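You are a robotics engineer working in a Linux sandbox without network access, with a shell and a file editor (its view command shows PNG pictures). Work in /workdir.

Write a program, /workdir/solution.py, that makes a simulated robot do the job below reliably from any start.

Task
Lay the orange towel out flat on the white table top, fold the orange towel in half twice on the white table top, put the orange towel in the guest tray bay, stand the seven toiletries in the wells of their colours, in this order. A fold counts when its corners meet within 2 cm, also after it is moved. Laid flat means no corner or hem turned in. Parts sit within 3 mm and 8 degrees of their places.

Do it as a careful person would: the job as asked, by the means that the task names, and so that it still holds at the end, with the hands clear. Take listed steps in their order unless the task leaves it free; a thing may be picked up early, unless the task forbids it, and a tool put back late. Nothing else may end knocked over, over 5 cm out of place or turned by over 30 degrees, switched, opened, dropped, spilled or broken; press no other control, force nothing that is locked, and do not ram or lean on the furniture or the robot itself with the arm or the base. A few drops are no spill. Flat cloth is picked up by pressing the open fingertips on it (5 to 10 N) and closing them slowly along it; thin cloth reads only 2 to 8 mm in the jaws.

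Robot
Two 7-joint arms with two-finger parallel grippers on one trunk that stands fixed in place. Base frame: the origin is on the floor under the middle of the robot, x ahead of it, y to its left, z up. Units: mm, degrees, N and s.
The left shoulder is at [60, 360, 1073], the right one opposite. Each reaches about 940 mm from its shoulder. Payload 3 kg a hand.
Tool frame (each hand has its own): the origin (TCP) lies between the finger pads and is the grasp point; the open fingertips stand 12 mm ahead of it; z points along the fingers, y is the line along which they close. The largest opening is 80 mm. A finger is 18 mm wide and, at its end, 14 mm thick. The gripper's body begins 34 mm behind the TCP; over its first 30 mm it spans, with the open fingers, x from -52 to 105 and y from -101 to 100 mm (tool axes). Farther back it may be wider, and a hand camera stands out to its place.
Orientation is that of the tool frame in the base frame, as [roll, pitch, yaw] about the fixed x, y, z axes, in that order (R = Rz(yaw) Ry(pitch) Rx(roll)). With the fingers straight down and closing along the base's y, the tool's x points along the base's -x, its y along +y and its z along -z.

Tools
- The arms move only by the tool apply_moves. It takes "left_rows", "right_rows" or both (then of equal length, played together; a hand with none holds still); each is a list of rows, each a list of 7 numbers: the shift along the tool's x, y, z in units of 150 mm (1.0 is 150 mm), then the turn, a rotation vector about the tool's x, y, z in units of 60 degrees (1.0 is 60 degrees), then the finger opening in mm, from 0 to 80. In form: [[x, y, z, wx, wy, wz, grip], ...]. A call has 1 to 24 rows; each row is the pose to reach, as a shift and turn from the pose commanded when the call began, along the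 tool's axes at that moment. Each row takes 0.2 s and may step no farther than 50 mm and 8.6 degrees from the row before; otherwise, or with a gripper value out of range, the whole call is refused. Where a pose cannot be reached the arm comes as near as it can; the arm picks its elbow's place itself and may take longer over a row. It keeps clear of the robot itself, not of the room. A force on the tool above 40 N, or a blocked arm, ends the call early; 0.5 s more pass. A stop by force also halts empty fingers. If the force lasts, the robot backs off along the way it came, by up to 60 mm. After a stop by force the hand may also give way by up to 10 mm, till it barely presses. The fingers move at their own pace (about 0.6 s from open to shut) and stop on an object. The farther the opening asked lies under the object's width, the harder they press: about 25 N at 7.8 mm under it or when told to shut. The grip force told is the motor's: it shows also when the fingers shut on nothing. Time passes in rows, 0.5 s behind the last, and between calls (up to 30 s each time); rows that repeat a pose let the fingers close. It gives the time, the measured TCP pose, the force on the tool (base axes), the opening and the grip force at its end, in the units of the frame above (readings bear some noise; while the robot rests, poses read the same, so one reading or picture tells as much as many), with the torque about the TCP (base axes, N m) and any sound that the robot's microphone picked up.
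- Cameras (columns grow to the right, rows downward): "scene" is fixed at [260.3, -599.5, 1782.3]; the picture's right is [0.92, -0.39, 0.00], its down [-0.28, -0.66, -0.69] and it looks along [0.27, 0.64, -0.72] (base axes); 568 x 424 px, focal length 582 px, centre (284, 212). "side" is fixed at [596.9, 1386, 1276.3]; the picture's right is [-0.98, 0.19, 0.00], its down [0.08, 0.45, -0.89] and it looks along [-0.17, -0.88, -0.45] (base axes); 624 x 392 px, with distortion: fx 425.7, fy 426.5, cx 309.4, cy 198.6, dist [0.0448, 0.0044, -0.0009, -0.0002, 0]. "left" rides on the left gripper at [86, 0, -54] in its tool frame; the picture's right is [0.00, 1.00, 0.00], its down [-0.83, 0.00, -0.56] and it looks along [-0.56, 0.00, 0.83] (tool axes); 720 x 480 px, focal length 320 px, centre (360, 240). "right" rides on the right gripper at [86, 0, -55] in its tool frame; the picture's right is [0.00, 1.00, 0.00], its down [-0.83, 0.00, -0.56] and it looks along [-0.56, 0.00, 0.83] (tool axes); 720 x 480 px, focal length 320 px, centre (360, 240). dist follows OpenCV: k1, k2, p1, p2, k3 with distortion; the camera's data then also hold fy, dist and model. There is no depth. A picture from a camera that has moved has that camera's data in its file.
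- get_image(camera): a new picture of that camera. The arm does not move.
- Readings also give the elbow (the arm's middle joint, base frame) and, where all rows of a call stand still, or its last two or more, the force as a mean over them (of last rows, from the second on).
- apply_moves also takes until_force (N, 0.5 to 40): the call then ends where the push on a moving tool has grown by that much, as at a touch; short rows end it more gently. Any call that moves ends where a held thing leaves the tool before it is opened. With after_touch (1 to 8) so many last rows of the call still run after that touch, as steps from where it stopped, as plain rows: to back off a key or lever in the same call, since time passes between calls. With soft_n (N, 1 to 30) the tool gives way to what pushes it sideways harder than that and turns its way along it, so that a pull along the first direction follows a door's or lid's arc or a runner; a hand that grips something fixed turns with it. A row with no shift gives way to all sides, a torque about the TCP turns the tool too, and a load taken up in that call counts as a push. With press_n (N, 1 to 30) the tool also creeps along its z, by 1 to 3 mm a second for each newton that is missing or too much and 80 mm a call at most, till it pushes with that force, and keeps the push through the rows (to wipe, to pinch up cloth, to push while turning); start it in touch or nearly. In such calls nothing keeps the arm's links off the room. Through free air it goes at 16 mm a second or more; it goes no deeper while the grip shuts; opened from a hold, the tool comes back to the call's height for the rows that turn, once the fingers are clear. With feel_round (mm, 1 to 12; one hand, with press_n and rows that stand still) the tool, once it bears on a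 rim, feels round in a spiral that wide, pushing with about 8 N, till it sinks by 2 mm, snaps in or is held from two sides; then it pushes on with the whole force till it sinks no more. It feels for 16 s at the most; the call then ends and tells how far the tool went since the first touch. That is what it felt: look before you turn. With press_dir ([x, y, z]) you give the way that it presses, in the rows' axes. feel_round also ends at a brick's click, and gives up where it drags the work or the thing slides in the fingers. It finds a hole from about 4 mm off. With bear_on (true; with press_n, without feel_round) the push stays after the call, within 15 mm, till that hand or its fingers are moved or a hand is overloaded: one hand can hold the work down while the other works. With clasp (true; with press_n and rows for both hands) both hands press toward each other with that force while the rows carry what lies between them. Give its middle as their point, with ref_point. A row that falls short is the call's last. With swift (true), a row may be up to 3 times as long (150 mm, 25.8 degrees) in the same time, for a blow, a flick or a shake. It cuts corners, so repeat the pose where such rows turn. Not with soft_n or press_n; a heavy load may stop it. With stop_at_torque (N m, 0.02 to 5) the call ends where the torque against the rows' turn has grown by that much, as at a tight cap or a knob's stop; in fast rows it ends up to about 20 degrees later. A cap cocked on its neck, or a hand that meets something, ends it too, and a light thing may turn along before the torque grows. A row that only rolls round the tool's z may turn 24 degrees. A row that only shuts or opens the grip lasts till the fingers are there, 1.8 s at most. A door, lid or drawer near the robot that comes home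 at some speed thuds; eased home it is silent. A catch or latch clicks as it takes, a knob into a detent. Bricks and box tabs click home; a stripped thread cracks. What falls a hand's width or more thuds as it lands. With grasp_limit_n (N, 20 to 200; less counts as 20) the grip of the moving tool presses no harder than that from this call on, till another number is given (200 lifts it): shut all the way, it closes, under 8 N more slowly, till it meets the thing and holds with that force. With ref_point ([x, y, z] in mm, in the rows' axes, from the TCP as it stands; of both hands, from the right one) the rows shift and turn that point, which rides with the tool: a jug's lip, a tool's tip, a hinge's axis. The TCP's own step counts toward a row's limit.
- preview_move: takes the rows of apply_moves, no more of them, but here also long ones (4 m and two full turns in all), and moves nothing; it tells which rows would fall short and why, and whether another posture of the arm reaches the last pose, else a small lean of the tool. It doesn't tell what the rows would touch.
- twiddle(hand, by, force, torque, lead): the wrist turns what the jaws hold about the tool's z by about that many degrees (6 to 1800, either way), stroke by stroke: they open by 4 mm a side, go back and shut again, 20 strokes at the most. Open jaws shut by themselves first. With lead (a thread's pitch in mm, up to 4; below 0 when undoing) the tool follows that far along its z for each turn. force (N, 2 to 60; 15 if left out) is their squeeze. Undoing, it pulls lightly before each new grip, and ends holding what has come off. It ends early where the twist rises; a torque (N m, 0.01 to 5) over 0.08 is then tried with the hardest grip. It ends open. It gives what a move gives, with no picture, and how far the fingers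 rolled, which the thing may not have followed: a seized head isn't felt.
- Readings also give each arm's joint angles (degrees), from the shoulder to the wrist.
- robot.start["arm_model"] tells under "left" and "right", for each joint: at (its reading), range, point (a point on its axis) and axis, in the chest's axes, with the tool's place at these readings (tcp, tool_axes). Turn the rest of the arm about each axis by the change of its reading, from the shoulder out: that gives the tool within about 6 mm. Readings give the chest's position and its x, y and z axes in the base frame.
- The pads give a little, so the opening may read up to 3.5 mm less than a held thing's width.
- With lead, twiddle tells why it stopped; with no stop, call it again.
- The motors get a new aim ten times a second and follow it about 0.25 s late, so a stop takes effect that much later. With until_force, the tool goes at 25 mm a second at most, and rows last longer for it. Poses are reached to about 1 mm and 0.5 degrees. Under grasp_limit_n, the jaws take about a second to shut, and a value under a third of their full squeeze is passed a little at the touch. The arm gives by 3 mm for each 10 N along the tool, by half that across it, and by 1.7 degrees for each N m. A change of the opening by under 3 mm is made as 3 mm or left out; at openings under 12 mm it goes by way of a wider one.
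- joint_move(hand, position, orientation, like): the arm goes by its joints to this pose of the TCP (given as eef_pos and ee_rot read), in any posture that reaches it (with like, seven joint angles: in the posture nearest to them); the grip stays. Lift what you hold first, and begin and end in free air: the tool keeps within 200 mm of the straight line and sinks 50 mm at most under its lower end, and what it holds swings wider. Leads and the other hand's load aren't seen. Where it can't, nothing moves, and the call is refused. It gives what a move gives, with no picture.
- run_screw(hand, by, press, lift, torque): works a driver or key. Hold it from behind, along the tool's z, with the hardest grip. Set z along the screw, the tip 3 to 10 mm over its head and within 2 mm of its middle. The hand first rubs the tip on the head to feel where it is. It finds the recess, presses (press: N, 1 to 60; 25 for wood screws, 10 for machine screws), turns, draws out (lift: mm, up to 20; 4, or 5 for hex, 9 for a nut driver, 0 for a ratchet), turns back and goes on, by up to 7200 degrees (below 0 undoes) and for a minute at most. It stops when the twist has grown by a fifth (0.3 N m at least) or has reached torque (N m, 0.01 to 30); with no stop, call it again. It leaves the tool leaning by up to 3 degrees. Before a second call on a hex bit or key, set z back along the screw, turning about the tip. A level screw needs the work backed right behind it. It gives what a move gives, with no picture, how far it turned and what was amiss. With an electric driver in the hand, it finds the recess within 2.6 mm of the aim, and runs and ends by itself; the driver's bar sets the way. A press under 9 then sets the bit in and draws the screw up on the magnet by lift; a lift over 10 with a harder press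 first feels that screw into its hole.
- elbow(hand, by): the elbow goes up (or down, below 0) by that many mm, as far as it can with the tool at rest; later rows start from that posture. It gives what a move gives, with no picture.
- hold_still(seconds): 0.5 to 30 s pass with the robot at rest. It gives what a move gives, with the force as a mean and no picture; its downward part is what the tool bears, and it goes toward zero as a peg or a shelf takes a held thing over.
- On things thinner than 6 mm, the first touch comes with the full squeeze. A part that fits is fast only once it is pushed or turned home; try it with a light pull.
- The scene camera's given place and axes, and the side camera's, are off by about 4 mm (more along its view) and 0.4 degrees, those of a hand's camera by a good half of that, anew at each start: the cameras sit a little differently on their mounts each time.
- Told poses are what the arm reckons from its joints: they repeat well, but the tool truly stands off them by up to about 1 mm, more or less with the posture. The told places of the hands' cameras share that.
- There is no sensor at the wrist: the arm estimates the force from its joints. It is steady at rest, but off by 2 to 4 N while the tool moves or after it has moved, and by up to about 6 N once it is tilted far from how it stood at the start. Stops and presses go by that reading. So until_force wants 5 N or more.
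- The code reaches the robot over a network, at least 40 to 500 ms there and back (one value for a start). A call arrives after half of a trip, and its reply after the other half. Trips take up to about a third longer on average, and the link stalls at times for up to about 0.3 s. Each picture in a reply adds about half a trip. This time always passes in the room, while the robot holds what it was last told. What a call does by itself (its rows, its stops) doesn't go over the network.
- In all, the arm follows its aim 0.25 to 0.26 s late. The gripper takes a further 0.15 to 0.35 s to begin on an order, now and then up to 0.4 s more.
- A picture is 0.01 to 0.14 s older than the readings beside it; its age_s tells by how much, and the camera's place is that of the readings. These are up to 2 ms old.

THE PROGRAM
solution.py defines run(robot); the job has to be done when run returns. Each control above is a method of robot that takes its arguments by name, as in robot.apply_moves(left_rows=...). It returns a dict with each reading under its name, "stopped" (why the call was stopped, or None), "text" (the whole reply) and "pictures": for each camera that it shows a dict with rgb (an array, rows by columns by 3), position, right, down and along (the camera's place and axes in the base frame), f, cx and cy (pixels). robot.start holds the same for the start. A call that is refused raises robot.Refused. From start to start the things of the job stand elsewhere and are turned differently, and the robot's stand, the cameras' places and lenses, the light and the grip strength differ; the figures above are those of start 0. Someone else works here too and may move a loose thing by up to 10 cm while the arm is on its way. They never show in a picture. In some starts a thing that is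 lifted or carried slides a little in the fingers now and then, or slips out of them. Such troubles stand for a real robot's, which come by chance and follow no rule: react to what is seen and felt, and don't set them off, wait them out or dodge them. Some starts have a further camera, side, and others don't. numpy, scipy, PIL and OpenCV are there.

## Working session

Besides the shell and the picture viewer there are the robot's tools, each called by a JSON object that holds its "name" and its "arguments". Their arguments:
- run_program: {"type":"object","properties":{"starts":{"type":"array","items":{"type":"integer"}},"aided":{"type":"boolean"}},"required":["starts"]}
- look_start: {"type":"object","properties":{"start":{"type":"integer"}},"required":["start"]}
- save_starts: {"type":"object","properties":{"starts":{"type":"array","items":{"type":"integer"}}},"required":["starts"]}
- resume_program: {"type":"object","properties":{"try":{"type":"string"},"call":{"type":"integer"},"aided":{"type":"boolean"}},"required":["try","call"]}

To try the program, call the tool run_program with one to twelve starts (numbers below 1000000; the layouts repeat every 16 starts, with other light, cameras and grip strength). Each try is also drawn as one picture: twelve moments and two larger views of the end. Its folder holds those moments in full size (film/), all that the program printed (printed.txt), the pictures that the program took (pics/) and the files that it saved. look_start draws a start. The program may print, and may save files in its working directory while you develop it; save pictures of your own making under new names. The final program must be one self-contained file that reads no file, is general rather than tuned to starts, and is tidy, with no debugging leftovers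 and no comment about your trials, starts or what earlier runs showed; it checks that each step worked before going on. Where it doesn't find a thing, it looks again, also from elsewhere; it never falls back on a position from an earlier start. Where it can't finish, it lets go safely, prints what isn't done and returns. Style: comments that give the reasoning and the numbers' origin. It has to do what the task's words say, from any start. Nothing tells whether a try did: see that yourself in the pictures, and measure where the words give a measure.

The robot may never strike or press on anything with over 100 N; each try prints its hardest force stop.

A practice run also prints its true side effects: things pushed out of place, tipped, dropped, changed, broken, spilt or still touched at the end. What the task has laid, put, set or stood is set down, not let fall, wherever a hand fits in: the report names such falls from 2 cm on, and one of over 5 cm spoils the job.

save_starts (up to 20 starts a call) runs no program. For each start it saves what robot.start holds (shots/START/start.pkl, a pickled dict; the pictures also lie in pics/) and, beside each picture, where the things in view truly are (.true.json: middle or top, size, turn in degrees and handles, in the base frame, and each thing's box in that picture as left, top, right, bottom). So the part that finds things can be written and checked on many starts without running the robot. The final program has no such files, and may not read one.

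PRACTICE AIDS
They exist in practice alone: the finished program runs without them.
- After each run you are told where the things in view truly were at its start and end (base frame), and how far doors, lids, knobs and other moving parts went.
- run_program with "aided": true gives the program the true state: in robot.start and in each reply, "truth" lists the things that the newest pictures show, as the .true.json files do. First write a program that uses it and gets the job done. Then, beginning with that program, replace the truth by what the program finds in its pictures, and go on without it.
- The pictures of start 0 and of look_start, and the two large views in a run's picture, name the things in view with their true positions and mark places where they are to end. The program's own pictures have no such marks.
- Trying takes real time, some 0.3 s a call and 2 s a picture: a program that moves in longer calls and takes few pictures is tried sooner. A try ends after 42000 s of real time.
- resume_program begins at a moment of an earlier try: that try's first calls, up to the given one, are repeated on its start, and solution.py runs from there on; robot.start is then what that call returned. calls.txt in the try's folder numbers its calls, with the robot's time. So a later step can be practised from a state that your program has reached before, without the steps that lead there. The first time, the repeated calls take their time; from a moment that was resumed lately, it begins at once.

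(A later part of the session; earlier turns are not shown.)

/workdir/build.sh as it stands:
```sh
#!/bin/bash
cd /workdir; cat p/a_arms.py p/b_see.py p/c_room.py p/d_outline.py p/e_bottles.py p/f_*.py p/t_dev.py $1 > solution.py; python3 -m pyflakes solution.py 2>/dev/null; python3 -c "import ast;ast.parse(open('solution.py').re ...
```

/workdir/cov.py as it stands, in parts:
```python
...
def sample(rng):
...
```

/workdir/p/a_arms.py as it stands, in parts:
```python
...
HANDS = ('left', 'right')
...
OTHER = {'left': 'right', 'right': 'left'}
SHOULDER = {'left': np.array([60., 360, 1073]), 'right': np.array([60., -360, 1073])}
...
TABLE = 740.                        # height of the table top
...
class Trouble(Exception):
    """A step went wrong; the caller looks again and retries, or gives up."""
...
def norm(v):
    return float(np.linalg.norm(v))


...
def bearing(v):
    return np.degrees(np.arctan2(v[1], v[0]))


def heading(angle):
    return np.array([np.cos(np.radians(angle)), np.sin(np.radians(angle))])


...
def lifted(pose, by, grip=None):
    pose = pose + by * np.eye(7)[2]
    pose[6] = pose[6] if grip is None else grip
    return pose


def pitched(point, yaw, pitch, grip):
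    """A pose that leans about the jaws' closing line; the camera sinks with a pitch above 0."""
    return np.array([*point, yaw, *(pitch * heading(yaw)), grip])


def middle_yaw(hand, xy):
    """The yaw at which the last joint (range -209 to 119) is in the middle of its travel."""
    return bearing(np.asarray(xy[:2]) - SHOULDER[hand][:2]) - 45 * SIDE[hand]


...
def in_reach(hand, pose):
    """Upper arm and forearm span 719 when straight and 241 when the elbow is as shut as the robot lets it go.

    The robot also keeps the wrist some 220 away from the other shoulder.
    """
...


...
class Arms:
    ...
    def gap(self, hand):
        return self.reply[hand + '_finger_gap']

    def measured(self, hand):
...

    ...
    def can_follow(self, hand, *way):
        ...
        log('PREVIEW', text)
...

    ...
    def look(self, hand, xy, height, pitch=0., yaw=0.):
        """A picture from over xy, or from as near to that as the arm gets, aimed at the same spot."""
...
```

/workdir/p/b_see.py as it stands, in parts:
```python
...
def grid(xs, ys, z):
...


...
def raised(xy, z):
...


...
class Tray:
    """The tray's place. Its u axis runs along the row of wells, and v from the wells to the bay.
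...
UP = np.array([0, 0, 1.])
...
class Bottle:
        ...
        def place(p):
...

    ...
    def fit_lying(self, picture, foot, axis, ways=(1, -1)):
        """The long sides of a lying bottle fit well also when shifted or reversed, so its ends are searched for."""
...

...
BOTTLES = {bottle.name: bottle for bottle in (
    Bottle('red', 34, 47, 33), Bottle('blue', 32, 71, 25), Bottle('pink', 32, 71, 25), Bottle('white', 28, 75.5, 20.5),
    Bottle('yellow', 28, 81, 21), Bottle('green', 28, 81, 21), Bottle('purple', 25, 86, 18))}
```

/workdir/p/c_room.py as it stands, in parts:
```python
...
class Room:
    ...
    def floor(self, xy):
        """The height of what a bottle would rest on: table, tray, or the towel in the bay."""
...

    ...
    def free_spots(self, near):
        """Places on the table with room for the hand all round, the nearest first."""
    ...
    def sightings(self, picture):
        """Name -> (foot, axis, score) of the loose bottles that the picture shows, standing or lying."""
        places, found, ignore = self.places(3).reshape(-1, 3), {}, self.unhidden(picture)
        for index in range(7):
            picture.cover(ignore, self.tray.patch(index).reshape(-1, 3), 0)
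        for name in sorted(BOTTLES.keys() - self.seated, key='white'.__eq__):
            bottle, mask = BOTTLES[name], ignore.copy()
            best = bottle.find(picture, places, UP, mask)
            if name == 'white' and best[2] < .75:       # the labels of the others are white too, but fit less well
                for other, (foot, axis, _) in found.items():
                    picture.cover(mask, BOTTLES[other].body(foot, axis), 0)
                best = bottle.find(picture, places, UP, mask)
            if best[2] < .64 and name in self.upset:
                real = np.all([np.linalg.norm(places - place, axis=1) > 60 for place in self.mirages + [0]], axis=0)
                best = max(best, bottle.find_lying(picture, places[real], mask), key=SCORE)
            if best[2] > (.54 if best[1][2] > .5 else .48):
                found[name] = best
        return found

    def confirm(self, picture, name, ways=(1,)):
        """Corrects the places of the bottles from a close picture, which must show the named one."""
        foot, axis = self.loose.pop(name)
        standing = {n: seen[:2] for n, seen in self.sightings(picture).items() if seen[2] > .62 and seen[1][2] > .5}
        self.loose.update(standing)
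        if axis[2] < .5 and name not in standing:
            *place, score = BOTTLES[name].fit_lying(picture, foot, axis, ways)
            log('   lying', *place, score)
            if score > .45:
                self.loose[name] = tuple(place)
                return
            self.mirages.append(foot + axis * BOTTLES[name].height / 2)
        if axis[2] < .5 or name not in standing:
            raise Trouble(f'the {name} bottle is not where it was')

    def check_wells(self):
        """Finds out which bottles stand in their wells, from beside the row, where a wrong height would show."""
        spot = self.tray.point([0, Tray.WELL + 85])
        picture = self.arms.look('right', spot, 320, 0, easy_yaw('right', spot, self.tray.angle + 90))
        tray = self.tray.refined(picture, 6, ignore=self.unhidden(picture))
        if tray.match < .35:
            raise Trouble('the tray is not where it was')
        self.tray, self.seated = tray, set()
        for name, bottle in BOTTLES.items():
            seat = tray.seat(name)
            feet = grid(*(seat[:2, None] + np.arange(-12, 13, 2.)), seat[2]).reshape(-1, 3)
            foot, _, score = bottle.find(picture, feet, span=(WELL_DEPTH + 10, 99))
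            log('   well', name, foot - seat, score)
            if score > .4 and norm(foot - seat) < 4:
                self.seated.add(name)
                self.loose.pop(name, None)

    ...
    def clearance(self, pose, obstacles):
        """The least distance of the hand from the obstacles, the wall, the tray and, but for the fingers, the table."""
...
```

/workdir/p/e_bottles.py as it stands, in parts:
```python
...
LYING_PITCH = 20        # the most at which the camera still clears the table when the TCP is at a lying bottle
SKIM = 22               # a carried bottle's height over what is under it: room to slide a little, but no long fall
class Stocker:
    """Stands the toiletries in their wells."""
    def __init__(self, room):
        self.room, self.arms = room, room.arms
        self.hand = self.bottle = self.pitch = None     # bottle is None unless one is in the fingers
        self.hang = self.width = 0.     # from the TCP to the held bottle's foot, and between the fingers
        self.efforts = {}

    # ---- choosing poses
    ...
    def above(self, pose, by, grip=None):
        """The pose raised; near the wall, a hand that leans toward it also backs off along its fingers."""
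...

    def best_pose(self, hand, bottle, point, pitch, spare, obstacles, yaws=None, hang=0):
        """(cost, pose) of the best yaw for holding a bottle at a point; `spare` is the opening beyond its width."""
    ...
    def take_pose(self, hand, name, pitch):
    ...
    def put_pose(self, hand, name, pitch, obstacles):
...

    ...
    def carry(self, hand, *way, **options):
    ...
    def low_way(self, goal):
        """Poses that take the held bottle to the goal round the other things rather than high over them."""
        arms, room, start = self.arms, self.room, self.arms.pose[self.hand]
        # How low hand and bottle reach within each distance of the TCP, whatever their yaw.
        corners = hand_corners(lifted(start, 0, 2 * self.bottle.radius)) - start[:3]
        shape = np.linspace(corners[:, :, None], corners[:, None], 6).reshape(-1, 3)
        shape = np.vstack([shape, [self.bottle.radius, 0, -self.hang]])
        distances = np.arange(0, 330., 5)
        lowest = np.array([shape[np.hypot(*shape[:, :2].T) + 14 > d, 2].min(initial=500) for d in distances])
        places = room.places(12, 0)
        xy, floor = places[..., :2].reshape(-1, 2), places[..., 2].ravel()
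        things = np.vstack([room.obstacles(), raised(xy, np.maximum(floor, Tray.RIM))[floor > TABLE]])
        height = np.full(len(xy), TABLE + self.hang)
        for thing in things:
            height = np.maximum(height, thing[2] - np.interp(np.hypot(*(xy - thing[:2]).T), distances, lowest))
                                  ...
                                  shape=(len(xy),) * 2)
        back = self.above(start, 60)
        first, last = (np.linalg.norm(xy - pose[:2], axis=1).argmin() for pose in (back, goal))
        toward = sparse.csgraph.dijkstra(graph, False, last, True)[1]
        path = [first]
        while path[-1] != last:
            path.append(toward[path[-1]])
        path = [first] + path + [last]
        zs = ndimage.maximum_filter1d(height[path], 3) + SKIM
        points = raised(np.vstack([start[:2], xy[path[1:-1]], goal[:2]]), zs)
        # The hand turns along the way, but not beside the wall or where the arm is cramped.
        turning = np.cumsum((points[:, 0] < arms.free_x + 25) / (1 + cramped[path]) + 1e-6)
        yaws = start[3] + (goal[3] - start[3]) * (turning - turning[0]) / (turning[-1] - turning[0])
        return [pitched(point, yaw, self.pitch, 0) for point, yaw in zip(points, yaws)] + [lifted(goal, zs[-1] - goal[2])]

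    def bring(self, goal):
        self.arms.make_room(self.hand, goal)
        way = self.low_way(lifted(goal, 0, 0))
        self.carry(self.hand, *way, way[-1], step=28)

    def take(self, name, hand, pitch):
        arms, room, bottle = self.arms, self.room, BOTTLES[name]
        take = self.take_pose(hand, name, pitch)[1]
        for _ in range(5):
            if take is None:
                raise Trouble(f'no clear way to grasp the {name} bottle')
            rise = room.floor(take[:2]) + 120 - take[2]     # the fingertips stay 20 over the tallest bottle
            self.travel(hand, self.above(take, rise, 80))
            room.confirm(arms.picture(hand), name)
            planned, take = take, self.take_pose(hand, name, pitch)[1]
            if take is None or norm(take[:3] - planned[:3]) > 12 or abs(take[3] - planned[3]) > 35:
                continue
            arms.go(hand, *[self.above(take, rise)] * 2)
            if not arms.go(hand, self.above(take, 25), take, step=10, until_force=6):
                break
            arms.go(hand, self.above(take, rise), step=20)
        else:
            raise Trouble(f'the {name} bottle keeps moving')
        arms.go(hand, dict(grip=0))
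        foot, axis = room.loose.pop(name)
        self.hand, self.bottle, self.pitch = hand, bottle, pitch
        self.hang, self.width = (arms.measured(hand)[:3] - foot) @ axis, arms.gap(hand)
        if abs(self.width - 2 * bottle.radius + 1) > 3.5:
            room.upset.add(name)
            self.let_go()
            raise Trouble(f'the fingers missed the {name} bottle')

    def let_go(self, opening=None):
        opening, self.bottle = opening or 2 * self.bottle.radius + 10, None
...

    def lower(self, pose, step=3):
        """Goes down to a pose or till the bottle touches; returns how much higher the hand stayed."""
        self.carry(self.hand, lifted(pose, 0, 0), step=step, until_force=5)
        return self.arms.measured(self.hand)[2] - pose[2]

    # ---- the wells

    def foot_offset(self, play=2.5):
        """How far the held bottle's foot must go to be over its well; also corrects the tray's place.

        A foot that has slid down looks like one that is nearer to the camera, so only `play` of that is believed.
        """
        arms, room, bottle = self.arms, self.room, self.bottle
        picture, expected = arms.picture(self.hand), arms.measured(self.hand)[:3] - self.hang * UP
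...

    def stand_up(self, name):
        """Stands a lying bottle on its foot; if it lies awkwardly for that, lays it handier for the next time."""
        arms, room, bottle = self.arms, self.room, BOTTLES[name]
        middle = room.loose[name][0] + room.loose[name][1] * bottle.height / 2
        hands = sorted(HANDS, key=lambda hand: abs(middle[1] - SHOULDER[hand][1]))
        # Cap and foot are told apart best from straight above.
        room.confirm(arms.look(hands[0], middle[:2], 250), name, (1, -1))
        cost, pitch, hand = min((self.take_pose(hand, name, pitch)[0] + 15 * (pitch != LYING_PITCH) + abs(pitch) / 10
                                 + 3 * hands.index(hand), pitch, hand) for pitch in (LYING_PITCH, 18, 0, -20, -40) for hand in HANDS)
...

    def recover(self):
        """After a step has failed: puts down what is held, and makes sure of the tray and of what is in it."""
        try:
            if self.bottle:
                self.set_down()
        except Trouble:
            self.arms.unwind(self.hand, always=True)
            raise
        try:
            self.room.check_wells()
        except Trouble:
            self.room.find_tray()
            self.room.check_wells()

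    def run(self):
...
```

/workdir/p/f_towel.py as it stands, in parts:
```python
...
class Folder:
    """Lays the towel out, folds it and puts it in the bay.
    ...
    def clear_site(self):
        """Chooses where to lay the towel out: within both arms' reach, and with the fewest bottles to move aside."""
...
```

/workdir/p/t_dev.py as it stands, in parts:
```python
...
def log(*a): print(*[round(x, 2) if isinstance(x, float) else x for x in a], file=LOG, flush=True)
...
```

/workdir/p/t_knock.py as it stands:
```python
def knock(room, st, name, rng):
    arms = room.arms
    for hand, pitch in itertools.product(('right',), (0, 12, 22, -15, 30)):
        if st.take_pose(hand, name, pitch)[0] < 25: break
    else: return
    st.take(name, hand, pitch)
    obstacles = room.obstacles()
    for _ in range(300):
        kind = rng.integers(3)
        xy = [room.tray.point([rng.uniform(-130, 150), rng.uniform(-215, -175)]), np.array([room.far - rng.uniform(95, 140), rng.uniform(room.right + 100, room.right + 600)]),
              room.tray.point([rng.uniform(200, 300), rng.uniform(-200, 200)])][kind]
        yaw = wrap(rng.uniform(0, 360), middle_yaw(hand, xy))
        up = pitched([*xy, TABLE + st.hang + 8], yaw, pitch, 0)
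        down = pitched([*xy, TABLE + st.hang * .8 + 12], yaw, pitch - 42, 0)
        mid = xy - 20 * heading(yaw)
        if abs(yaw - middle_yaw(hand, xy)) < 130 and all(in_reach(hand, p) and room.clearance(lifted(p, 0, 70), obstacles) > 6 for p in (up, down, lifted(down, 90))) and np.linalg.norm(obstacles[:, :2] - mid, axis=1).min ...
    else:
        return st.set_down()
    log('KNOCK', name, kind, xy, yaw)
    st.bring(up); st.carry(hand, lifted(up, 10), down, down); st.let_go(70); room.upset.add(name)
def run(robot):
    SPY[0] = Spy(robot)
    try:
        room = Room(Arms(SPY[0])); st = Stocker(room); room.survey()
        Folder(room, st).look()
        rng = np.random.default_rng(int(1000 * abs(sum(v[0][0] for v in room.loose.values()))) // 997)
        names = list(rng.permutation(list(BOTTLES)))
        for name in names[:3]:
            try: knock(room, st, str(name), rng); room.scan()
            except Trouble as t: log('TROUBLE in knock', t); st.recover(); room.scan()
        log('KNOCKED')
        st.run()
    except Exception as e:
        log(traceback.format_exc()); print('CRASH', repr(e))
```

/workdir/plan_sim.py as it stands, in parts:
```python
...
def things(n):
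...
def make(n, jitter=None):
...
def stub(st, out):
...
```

```bash
cd /workdir; python3 - <<'E'
s=open('p/e_bottles.py').read()
def rep(a,b):
    global s
    assert s.count(a)==1,(s.count(a),a); s=s.replace(a,b)
rep("""        self.hang = self.width = 0.     # from the TCP to the held bottle's foot, and between the fingers
""","""        self.hang = self.sweep = 0.     # how far the held bottle reaches from the TCP, downward and sideways
        self.width = 0.                 # between the fingers
""")
rep("shape = np.vstack([shape, [self.bottle.radius, 0, -self.hang]])","shape = np.vstack([shape, [self.sweep, 0, -self.hang]])")
rep("""    def take(self, name, hand, pitch):
""","""    def take(self, name, hand, pitch):
        \"\"\"Grasps a bottle after a last look at it; returns its foot and axis as seen then.\"\"\"
""")
rep("""        self.hang, self.width = (arms.measured(hand)[:3] - foot) @ axis, arms.gap(hand)
""","""        self.hang, self.width = arms.measured(hand)[2] - foot[2] + bottle.radius * (1 - axis[2]), arms.gap(hand)
        self.sweep = bottle.radius if axis[2] > .5 else bottle.height - 10
""")
rep("""            raise Trouble(f'the fingers missed the {name} bottle')
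""","""            raise Trouble(f'the fingers missed the {name} bottle')
        return foot, axis
""")
rep("""        \"\"\"Goes down to a pose or till the bottle touches; returns how much higher the hand stayed.\"\"\"
        self.carry(self.hand, lifted(pose, 0, 0), step=step, until_force=5)
        return self.arms.measured(self.hand)[2] - pose[2]
""","""        \"\"\"Goes down to a pose or till the bottle touches; returns how much higher the hand stayed.

        The force reading drifts while the arm moves, so a stop counts only if a second push gets no farther.
        \"\"\"
        short = np.inf
        while short > 7:
            self.carry(self.hand, lifted(pose, 0, 0), step=step, until_force=5)
            before, short = short, self.arms.measured(self.hand)[2] - pose[2]
            if short > before - 4:
                break
        return short
""")
old=s[s.index("    def stand_up(self, name):"):s.index("    def recover(self):")]
new='''    def righting(self, spot, along, obstacles):
        """Poses that turn the held, lying bottle upright over a spot, its foot just clear of the table; or None.

        It is a quarter turn about the closing line, with the hand coming from the side. The squat jar rights
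        itself from less, and the hand needs that room.
        """
        angles = np.linspace(0, 86 if along > 45 else 70, 7)
        heights = np.maximum(heading(angles).T @ [self.bottle.radius, along] + 12, self.hang + 15)
        for yaw in (70, -70, 90, -90, 110, -110):
            way = [pitched(spot + height * UP, yaw, self.pitch - angle, 0) for angle, height in zip(angles, heights)]
            rest = [lifted(way[-1], by, 2 * self.bottle.radius + 16) for by in (along - heights[-1], 90)]
            if (abs(yaw - middle_yaw(self.hand, spot)) < 145
                    and all(in_reach(self.hand, pose) and self.room.clearance(pose, obstacles) > 4 for pose in way + rest)
                    and self.arms.can_follow(self.hand, *self.low_way(way[0]), *way, *rest)):
                return way
        return None

    def handier(self, spot, along, cap_ahead, obstacles):
        """As righting, to lay the bottle down again so that it can be taken for righting, also if it rolls a little."""
        bottle = self.bottle
        for yaw in sorted(np.arange(-135, 136, 15) + middle_yaw(self.hand, spot), key=abs):
            axis = raised(heading(yaw) * cap_ahead, 0)
            point, grasps = spot + self.hang * UP, bearing(-axis) + np.array([[-20], [20]])
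            onward = point + (bottle.shoulder - 10 - along) * axis
            cost, pose = self.best_pose(self.hand, bottle, point, self.pitch, 20, obstacles, [yaw])
            if cost < 10 and any(all(self.best_pose(hand, bottle, onward, LYING_PITCH, 30, obstacles, yaws)[0] < 6
                                     for yaws in grasps) for hand in HANDS):
                return [lifted(pose, 12, 0)]
        return None

    def stand_up(self, name):
        """Stands a lying bottle on its foot; if it lies awkwardly for that, lays it handier for the next time."""
        arms, room, bottle = self.arms, self.room, BOTTLES[name]
        middle = room.loose[name][0] + room.loose[name][1] * bottle.height / 2
        hands = sorted(HANDS, key=lambda hand: abs(middle[1] - SHOULDER[hand][1]))
        # Cap and foot are told apart best from straight above.
        room.confirm(arms.look(hands[0], middle[:2], 250), name, (1, -1))
        cost, pitch, hand = min((self.take_pose(hand, name, pitch)[0] + 15 * (pitch != LYING_PITCH) + abs(pitch) / 10
                                 + 3 * hands.index(hand), pitch, hand) for pitch in (LYING_PITCH, 18, 0, -20, -40) for hand in HANDS)
        if cost == np.inf:
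            raise Trouble(f'the lying {name} bottle cannot be grasped')
        log('   lying grasp', cost, pitch, hand, self.take_pose(hand, name, pitch)[1])
        foot, axis = self.take(name, hand, pitch)
        held, obstacles = arms.pose[hand], room.obstacles()
        along, cap_ahead = (held[:3] - foot) @ axis, np.sign(heading(held[3]) @ axis[:2])
        for spot in room.free_spots(held[:2]):
            if np.linalg.norm(obstacles[:, :2] - spot[:2], axis=1).min() > self.sweep + 5:
                way = self.righting(spot, along, obstacles) if pitch == LYING_PITCH else self.handier(spot, along, cap_ahead, obstacles)
                if way:
                    break
        else:
            raise Trouble(f'there is no room to stand the {name} bottle up')
        self.bring(way[0])
        self.carry(hand, *way, step=20)
        self.lower(lifted(way[-1], -22))
        self.let_go(2 * bottle.radius + 16)
        axis = raised(heading(way[-1][3]) * cap_ahead, 0)
        room.loose[name] = (spot, UP) if pitch == LYING_PITCH else (spot + bottle.radius * UP - along * axis, axis)

'''
s=s.replace(old,new)
open('p/e_bottles.py','w').write(s)
s=open('p/c_room.py').read()
rep("if best[2] < .64 and name in self.upset:","if best[2] < .8 and name in self.upset:")
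old=s[s.index("    def confirm(self"):s.index("    def check_wells")]
new='''    def confirm(self, picture, name, ways=(1,)):
        """Corrects the places of the bottles from a close picture, which must show the named one as it was."""
        foot, axis = self.loose.pop(name)
        seen = {other: sighting[:2] for other, sighting in self.sightings(picture).items() if sighting[2] > .62}
        self.loose.update({other: place for other, place in seen.items() if place[1][2] > .5 or other == name})
        stands = name in seen and seen[name][1][2] > .5
        if axis[2] < .5 and not stands:
            *place, score = BOTTLES[name].fit_lying(picture, foot, axis, ways)
            log('   lying', *place, score)
            if score > .55 or score > .45 and name not in seen:
                self.loose[name] = tuple(place)
                return
            self.mirages.append(foot + axis * BOTTLES[name].height / 2)
        if axis[2] < .5 or not stands:
            self.upset.add(name)
            raise Trouble(f'the {name} bottle is not where it was')

'''
s=s.replace(old,new)
open('p/c_room.py','w').write(s)
E
./build.sh p/t_knock.py; cat > cov2.py <<'E'
# offline: the whole standing-up plan for sampled falls
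import sys,time,collections,numpy as np,cov
S=cov.S; rng=np.random.default_rng(2); cnt=collections.Counter()
for k in range(int(sys.argv[1])):
    n,name,r=cov.sample(rng)
    if name is None: continue
    st=S.Stocker(r); a=r.arms; out=[]; t=time.time(); b=S.BOTTLES[name]
    a.look=lambda *x:None; r.confirm=lambda *x:None; a.can_follow=lambda *x:True
    def take(name,hand,pitch):
        pose=st.take_pose(hand,name,pitch)[1]; a.pose[hand]=pose.copy(); foot,axis=r.loose.pop(name)
        st.hand,st.bottle,st.pitch=hand,b,pitch; st.hang=pose[2]-foot[2]+b.radius; st.sweep=b.height-10; out.append((hand[0],pitch,round(pose[3]))); return foot,axis
    def bring(goal):
        w=np.array(st.low_way(goal)); out.append((goal[:2].round().tolist(),round(goal[3]),'h',round(w[:,2].max()-740-st.hang)))
    st.take,st.bring=take,bring; st.carry=st.lower=st.let_go=lambda *x,**k:0
    res='loop'
    for i in range(3):
        try: st.stand_up(name)
        except S.Trouble as e:
            res=str(e)[-22:]; break
        if r.loose[name][1][2]>.5: res=i+1; break
    cnt[res]+=1
    if res not in (1,2) or k<8 or time.time()-t>8: print(n,name,res,out,f'{time.time()-t:.0f}s',flush=True)
print(cnt)
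E
time python3 cov2.py 120
```

```text
3 purple 2 [('r', -20, -24), ([607.0, -88.0], -4, 'h', 62), ('r', 20, -4), ([577.0, -88.0], -70, 'h', 61)] 1s
11 green 1 [('r', 20, 138), ([677.0, -568.0], -110, 'h', 99)] 1s
1 green 2 [('r', 0, 78), ([757.0, -568.0], -92, 'h', 68), ('r', 20, 88), ([757.0, -568.0], 70, 'h', 35)] 1s
12 green 1 [('r', 20, 120), ([727.0, -568.0], -110, 'h', 99)] 1s
9 purple 1 [('r', 20, 68), ([737.0, -518.0], -90, 'h', 99)] 1s
7 yellow d the yellow bottle up [('r', -40, 201)] 5s
0 red tand the red bottle up [('r', 0, -40), ([627.0, -168.0], 19, 'h', 61), ('r', 20, 19)] 1s
15 red 2 [('r', 0, -16), ([377.0, 62.0], -7, 'h', 48), ('l', 20, -7), ([377.0, 62.0], -70, 'h', 34)] 1s
14 pink and the pink bottle up [('r', -40, 31)] 8s
14 white nd the white bottle up [('r', -40, -97)] 9s
0 red tand the red bottle up [('l', -40, -175)] 13s
2 pink and the pink bottle up [('r', -40, -60)] 6s
2 blue ttle cannot be grasped [] 0s
1 white ttle cannot be grasped [] 0s
8 purple d the purple bottle up [('r', -40, -110)] 9s
5 red ttle cannot be grasped [] 0s
6 pink and the pink bottle up [('r', -40, -122)] 7s
12 green nd the green bottle up [('r', -40, -36)] 8s
9 green ttle cannot be grasped [] 0s
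8 blue and the blue bottle up [('r', -40, -68)] 9s
15 yellow d the yellow bottle up [('r', -40, 161)] 5s
13 purple d the purple bottle up [('r', -40, -65)] 11s
15 purple ttle cannot be grasped [] 0s
Counter({2: 60, 1: 43, 'ttle cannot be grasped': 5, 'and the pink bottle up': 3, 'd the yellow bottle up': 2, 'tand the red bottle up': 2, 'd the purple bottle up': 2, 'nd the white bottle up': 1, 'nd the green bottle up': 1, 'and the blue bottle up': 1})
real	3m38.296s
user	3m37.643s
sys	0m0.512s
```

```bash
cd /workdir; cat > hsim.py <<'E'
import sys, numpy as np, plan_sim as PS
from scipy import ndimage
S=PS.S; A=[];B=[]
for n in map(int,sys.argv[1:]):
    r=PS.make(n); st=S.Stocker(r); out=[]; PS.stub(st,out)
    take0,insert0=st.take,st.insert
    def take(name,hand,pitch):
        pose=st.take_pose(hand,name,pitch)[1]; take0(name,hand,pitch); r.arms.pose[hand]=pose.copy(); st.sweep=st.bottle.radius
    def insert():
        put=st.put_pose(st.hand,st.bottle.name,st.pitch,r.obstacles())[1]
        way=np.array(st.low_way(S.lifted(put,0,0))); things=r.obstacles()
        fl=r.floor(way[:,:2]); h=way[:,2]-st.hang-fl; zs=[]
        for p,f in zip(way,fl):
            near=np.linalg.norm(things[:,:2]-p[:2],axis=1)<st.sweep+14
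            z=max(things[near,2].max(initial=f),f)+st.hang+22
            while z<p[2] and r.clearance(S.lifted(p,z-p[2],2*st.bottle.radius),things)<18: z+=5
            zs.append(min(z,p[2]))
        h2=ndimage.maximum_filter1d(zs,3); h2=np.minimum(h2,way[:,2])-st.hang-fl
        A.append(h);B.append(h2)
        if h.max()>45: print(n,st.bottle.name,st.pitch,h.round().astype(int).tolist()[::2],'\n        ',h2.round().astype(int).tolist()[::2])
        insert0()
    st.take,st.insert=take,insert
    f=S.Folder(r,st); f.clear_site()
    bay=r.tray.point(S.Tray.BAY); r.cloth=S.grid(bay[0]+np.arange(-125,126,20),bay[1]+np.arange(-80,81,20),760).reshape(-1,3)
    r.site=None; r.bay_top=S.Tray.FLOOR+18
    st.run()
for X in (A,B):
    X=np.concatenate(X); print(len(X),[(t,round((X>t).mean(),2)) for t in (30,40,50,60)])
E
python3 hsim.py 1 5 11 14
```

```text
1 blue 0 [26, 72, 72, 72, 22, 22, 22, 22, 22, 22, 22, 22, 22, 22, 22, 48, 22, 22] 
         [22, 72, 72, 72, 22, 22, 22, 22, 22, 22, 22, 22, 22, 22, 22, 48, 22, 22]
1 red 0 [28, 33, 42, 41, 33, 33, 33, 33, 27, 22, 22, 22, 24, 24, 24, 24, 24, 22, 48, 22, 22] 
         [22, 27, 27, 27, 27, 27, 27, 22, 22, 22, 22, 22, 22, 22, 22, 22, 22, 22, 48, 22, 22]
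1 pink 12 [39, 39, 39, 39, 22, 22, 30, 30, 30, 30, 58, 35, 35] 
         [22, 22, 22, 22, 22, 22, 22, 22, 22, 22, 48, 35, 35]
1 green 12 [40, 40, 37, 37, 37, 48, 22, 22] 
         [22, 22, 22, 22, 22, 48, 22, 22]
1 yellow 12 [22, 22, 22, 22, 22, 37, 37, 37, 38, 38, 49, 42, 61, 61] 
         [22, 22, 22, 22, 22, 22, 22, 22, 22, 22, 48, 39, 61, 61]
1 white 12 [50, 64, 65, 56, 39, 40, 40, 40, 40, 40, 40, 40, 40, 40, 40, 40, 30, 48, 52, 52] 
         [50, 57, 62, 52, 22, 22, 37, 37, 37, 37, 27, 27, 22, 22, 22, 22, 22, 48, 52, 52]
1 purple 0 [22, 22, 22, 22, 22, 22, 22, 22, 22, 22, 22, 22, 22, 54, 28, 28] 
         [22, 22, 22, 22, 22, 22, 22, 22, 22, 22, 22, 22, 22, 48, 22, 22]
5 pink 0 [22, 22, 22, 22, 22, 22, 22, 22, 22, 22, 22, 22, 48, 22, 22] 
         [22, 22, 22, 22, 22, 22, 22, 22, 22, 22, 22, 22, 48, 22, 22]
5 blue 0 [22, 22, 22, 22, 22, 22, 22, 22, 22, 22, 22, 22, 22, 22, 22, 22, 22, 56, 30, 30] 
         [22, 22, 22, 22, 22, 22, 22, 22, 22, 22, 22, 22, 22, 22, 22, 22, 22, 48, 30, 30]
5 green 12 [22, 22, 22, 28, 48, 22, 22] 
         [22, 22, 22, 22, 48, 22, 22]
5 red 30 [92, 92, 92, 93, 93, 93, 93, 93, 93, 93, 93, 83, 57, 57, 57] 
         [92, 52, 77, 92, 92, 52, 27, 22, 22, 22, 57, 63, 27, 22, 22]
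5 white -15 [22, 22, 22, 22, 28, 34, 34, 34, 34, 34, 25, 28, 23, 23, 29, 29, 29, 29, 22, 25, 25, 48, 52, 52] 
         [22, 22, 22, 22, 28, 34, 32, 32, 34, 34, 25, 28, 23, 23, 22, 22, 22, 27, 22, 22, 22, 48, 52, 52]
5 purple 0 [22, 22, 22, 22, 22, 22, 22, 22, 22, 22, 22, 22, 22, 54, 28, 28] 
         [22, 22, 22, 22, 22, 22, 22, 22, 22, 22, 22, 22, 22, 48, 22, 22]
5 yellow 22 [22, 22, 22, 22, 22, 60, 60, 41, 41, 61, 61] 
         [22, 22, 22, 22, 22, 22, 48, 30, 30, 61, 27]
11 yellow 0 [22, 22, 22, 22, 48, 22, 22, 22] 
         [22, 22, 22, 22, 48, 22, 22, 22]
11 green 0 [22, 22, 64, 38, 38] 
         [22, 22, 48, 32, 32]
11 red 12 [54, 54, 54, 54, 54, 54, 54, 54, 22, 22, 48, 22, 22] 
         [22, 22, 42, 37, 27, 22, 22, 22, 22, 22, 48, 22, 22]
11 white 0 [22, 22, 22, 22, 22, 22, 22, 22, 22, 22, 22, 22, 22, 22, 22, 22, 48, 52, 52] 
         [22, 22, 22, 22, 22, 22, 22, 22, 22, 22, 22, 22, 22, 22, 22, 22, 48, 52, 52]
11 blue 22 [22, 22, 22, 42, 62, 62, 62, 62, 62, 62, 69, 55, 55] 
         [22, 22, 22, 37, 62, 62, 52, 32, 32, 32, 53, 55, 55]
11 pink 30 [22, 22, 31, 30, 79, 79, 55, 55, 55, 55, 53] 
         [22, 22, 22, 22, 32, 48, 24, 32, 55, 55, 53]
11 purple 0 [22, 22, 22, 22, 22, 22, 22, 22, 22, 22, 22, 22, 22, 22, 22, 22, 22, 54, 28, 28] 
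         [22, 22, 22, 22, 22, 22, 22, 22, 22, 22, 22, 22, 22, 22, 22, 22, 22, 48, 22, 22]
14 blue 0 [22, 22, 22, 22, 48, 22, 22, 22] 
         [22, 22, 22, 22, 48, 22, 22, 22]
14 yellow 12 [34, 34, 32, 22, 26, 26, 26, 48, 30, 61, 61] 
         [22, 22, 22, 22, 22, 22, 22, 48, 22, 61, 22]
14 green 12 [22, 22, 22, 22, 22, 26, 26, 38, 48, 40, 40] 
         [22, 22, 22, 22, 22, 22, 22, 22, 48, 32, 32]
14 pink 22 [38, 50, 50, 50, 62, 62, 38, 38, 38, 53, 53, 36] 
         [38, 22, 22, 22, 32, 62, 34, 27, 27, 53, 53, 36]
14 red 30 [93, 93, 93, 93, 93, 93, 93, 83, 57, 57] 
         [52, 52, 22, 22, 22, 22, 48, 48, 22, 22]
14 white -15 [32, 34, 34, 30, 29, 29, 29, 29, 25, 25, 48, 52, 52] 
         [22, 22, 27, 27, 27, 27, 22, 22, 22, 22, 48, 52, 52]
14 purple 12 [22, 22, 33, 33, 33, 33, 33, 33, 51, 29, 29] 
         [22, 22, 22, 22, 22, 22, 22, 22, 48, 22, 22]
752 [(30, np.float64(0.45)), (40, np.float64(0.28)), (50, np.float64(0.22)), (60, np.float64(0.11))]
752 [(30, np.float64(0.25)), (40, np.float64(0.18)), (50, np.float64(0.11)), (60, np.float64(0.05))]
```

```bash
cd /workdir; python3 - <<'E'
s=open('p/e_bottles.py').read()
def rep(a,b):
    global s
    assert s.count(a)==1,(s.count(a),a); s=s.replace(a,b)
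old=s[s.index("        zs = ndimage.maximum_filter1d(height[path], 3) + SKIM"):s.index("    def bring(self")]
new='''        points = raised(np.vstack([start[:2], xy[path[1:-1]], goal[:2]]), ndimage.maximum_filter1d(height[path], 3) + SKIM)
        # The hand turns along the way, but not beside the wall or where the arm is cramped.
        turning = np.cumsum((points[:, 0] < arms.free_x + 25) / (1 + cramped[path]) + 1e-6)
        yaws = start[3] + (goal[3] - start[3]) * (turning - turning[0]) / (turning[-1] - turning[0])
        way = np.array([pitched(point, yaw, self.pitch, 2 * self.bottle.radius) for point, yaw in zip(points, yaws)])
        # Now that its yaw is known, the hand can often pass lower.
        zs = []
        for pose in way:
            under = np.linalg.norm(things[:, :2] - pose[:2], axis=1) < self.sweep + 16
            tries = np.arange(things[under, 2].max(initial=TABLE) + self.hang + SKIM, pose[2], 5)
            zs.append(next((z for z in tries if room.clearance(lifted(pose, z - pose[2]), things) > 20), pose[2]))
        way[:, 2], way[:, 6] = np.minimum(ndimage.maximum_filter1d(zs, 3), way[:, 2]), 0
        return [*way, lifted(goal, way[-1, 2] - goal[2], 0)]

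'''
s=s.replace(old,new)
rep("""        way = self.low_way(lifted(goal, 0, 0))
""","""        way = self.low_way(goal)
""")
rep("def handier(self, spot, along, cap_ahead, obstacles):","def handier(self, spot, along, cap_ahead, obstacles, hands):")
rep("cost, pose = self.best_pose(self.hand, bottle, point, self.pitch, 20, obstacles, [yaw])\n            if cost < 10 and any(all(self.best_pose(hand, bottle, onward, LYING_PITCH, 30, obstacles, yaws)[0] < 6\n                                     for yaws in grasps) for hand in HANDS):",
    "cost, pose = self.best_pose(self.hand, bottle, point, self.pitch, 16, obstacles, [yaw])\n            if cost < 20 and any(all(self.best_pose(hand, bottle, onward, LYING_PITCH, 16, obstacles, yaws)[0] < 6\n                                     for yaws in grasps) for hand in hands):")
rep("""        cost, pitch, hand = min((self.take_pose(hand, name, pitch)[0] + 15 * (pitch != LYING_PITCH) + abs(pitch) / 10
                                 + 3 * hands.index(hand), pitch, hand) for pitch in (LYING_PITCH, 18, 0, -20, -40) for hand in HANDS)
""","""        cost, pitch, hand = min((self.take_pose(hand, name, pitch)[0] + 15 * (pitch != LYING_PITCH) + abs(pitch) / 10
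                                 + 3 * hands.index(hand), pitch, hand) for pitch in (LYING_PITCH, 18, 0, -20, -40) for hand in HANDS
                                if pitch != LYING_PITCH or hand in self.righters)
""")
old=s[s.index("        for spot in room.free_spots(held[:2]):\n            if np.linalg"):s.index("        self.bring(way[0])")]
new='''        spots = [spot for spot in room.free_spots(held[:2]) if np.linalg.norm(obstacles - spot, axis=1).min() > self.sweep + 10]
        way = next(filter(None, (self.righting(spot, along, obstacles) for spot in spots if pitch == LYING_PITCH)), None)
        upright = way is not None
        if not upright:
            self.righters = (OTHER[hand],) if pitch == LYING_PITCH else HANDS
            way = next(filter(None, (self.handier(spot, along, cap_ahead, obstacles) for spot in spots)), [lifted(held, 12)])
'''
s=s.replace(old,new)
rep("def handier(self, spot, along, cap_ahead, obstacles, hands):","def handier(self, spot, along, cap_ahead, obstacles):")
rep("for yaws in grasps) for hand in hands):","for yaws in grasps) for hand in self.righters):")
rep("""        axis = raised(heading(way[-1][3]) * cap_ahead, 0)
        room.loose[name] = (spot, UP) if pitch == LYING_PITCH else (spot + bottle.radius * UP - along * axis, axis)
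""","""        spot, axis = raised(way[-1][:2], room.floor(way[-1][:2])), raised(heading(way[-1][3]) * cap_ahead, 0)
        room.loose[name] = (spot, UP) if upright else (spot + bottle.radius * UP - along * axis, axis)
""")
rep("        self.efforts = {}\n","        self.righters = HANDS           # the hands that may have the room to stand a lying bottle up\n        self.efforts = {}\n")
open('p/e_bottles.py','w').write(s)
E
./build.sh p/t_knock.py; time python3 cov2.py 120
```

```text
3 purple 2 [('r', -20, -24), ([607.0, -88.0], -4, 'h', 48), ('r', 20, -4), ([577.0, -88.0], -70, 'h', 22)] 2s
11 green 1 [('r', 20, 138), ([677.0, -568.0], -110, 'h', 88)] 1s
1 green 2 [('r', 0, 78), ([787.0, -508.0], -87, 'h', 68), ('r', 20, 93), ([787.0, -508.0], 110, 'h', 40)] 1s
12 green 1 [('r', 20, 120), ([727.0, -568.0], -110, 'h', 98)] 1s
9 purple 1 [('r', 20, 68), ([737.0, -518.0], -90, 'h', 97)] 1s
7 yellow 2 [('r', -40, 201), ([697.0, 102.0], 201, 'h', 62), ('l', 20, -159), ([727.0, 102.0], 70, 'h', 27)] 1s
0 red 3 [('r', 0, -40), ([627.0, -168.0], 19, 'h', 58), ('r', 20, 19), ([627.0, -168.0], 19, 'h', 62), ('l', 20, 19), ([597.0, 312.0], -70, 'h', 98)] 3s
15 red 2 [('r', 0, -16), ([377.0, 62.0], -7, 'h', 48), ('l', 20, -7), ([377.0, 62.0], -70, 'h', 22)] 1s
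10 yellow loop [('r', 0, 20), ([807.0, -568.0], 14, 'h', 112), ('r', 0, 14), ([807.0, -568.0], 14, 'h', 52), ('r', 0, 14), ([807.0, -568.0], 14, 'h', 52)] 1s
2 blue ttle cannot be grasped [] 0s
1 white ttle cannot be grasped [] 0s
5 red ttle cannot be grasped [] 0s
9 green ttle cannot be grasped [] 0s
15 purple ttle cannot be grasped [] 0s
Counter({2: 70, 1: 43, 'ttle cannot be grasped': 5, 3: 1, 'loop': 1})
real	2m12.056s
user	2m11.676s
sys	0m0.548s
```

```bash
cd /workdir; sed 's/    st=S.Stocker(r); a=r.arms/    if (n,name)!=(10,"yellow"): continue\n    st=S.Stocker(r); a=r.arms/; s/^    cnt\[res\]+=1/    cnt[res]+=1; print(r.loose[name],[st.take_pose(h,name,p) for h in S.HANDS for p in (20,0)],st.righters,{k:v[0] for k,v in r.loose.items()})/' cov2.py > cov3.py; python3 cov3.py 120
```

```text
(array([ 861.2, -554. ,  754. ]), array([-1. , -0.2,  0. ])) [(inf, None), (inf, None), (inf, None), (np.float64(0.4813430580140562), array([ 807. , -568. ,  756.5,   14.4,    0. ,    0. ,   44. ]))] ('left', 'right') {'blue': array([ 889., -125.,  740.]), 'pink': array([ 838., -206.,  740.]), 'purple': array([ 856., -440.,  740.]), 'red': array([788., -58., 740.]), 'yellow': array([ 861.2, -554. ,  754. ])}
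10 yellow loop [('r', 0, 20), ([807.0, -568.0], 14, 'h', 112), ('r', 0, 14), ([807.0, -568.0], 14, 'h', 52), ('r', 0, 14), ([807.0, -568.0], 14, 'h', 52)] 1s
(array([627., -28., 740.]), array([0., 0., 1.])) [(np.float64(0.0), array([627., -28., 800.,   0.,  20.,   0.,  48.])), (np.float64(0.0), array([627., -28., 800.,   0.,   0.,   0.,  48.])), (np.float64(0.0), array([627., -28., 800.,   0.,  20.,   0.,  48.])), (np.float64(0.0), array([627., -28., 800.,   0.,   0.,   0.,  48.]))] ('left', 'right') {'blue': array([ 889., -125.,  740.]), 'pink': array([ 838., -206.,  740.]), 'purple': array([ 856., -440.,  740.]), 'red': array([788., -58., 740.]), 'yellow': array([627., -28., 740.])}
Counter({'loop': 1, 2: 1})
```

```bash
cd /workdir; sed -i 's/np.array(\[\[-20\], \[20\]\])/np.array([[0], [-20], [20]])/' p/e_bottles.py; sed -i 's/mid\[1\] > room.right + 70/mid[1] > room.right + 100/; s/names\[:3\]/names[:2]/; s/kind = rng.integers(3)/kind = (rng.integers(3) + (_ < 250) * 0) if _ % 60 == 0 else kind/; s/rng.uniform(-215, -175)/rng.uniform(-205, -170)/' p/t_knock.py; ./build.sh p/t_knock.py
```

```text
(no output)
```

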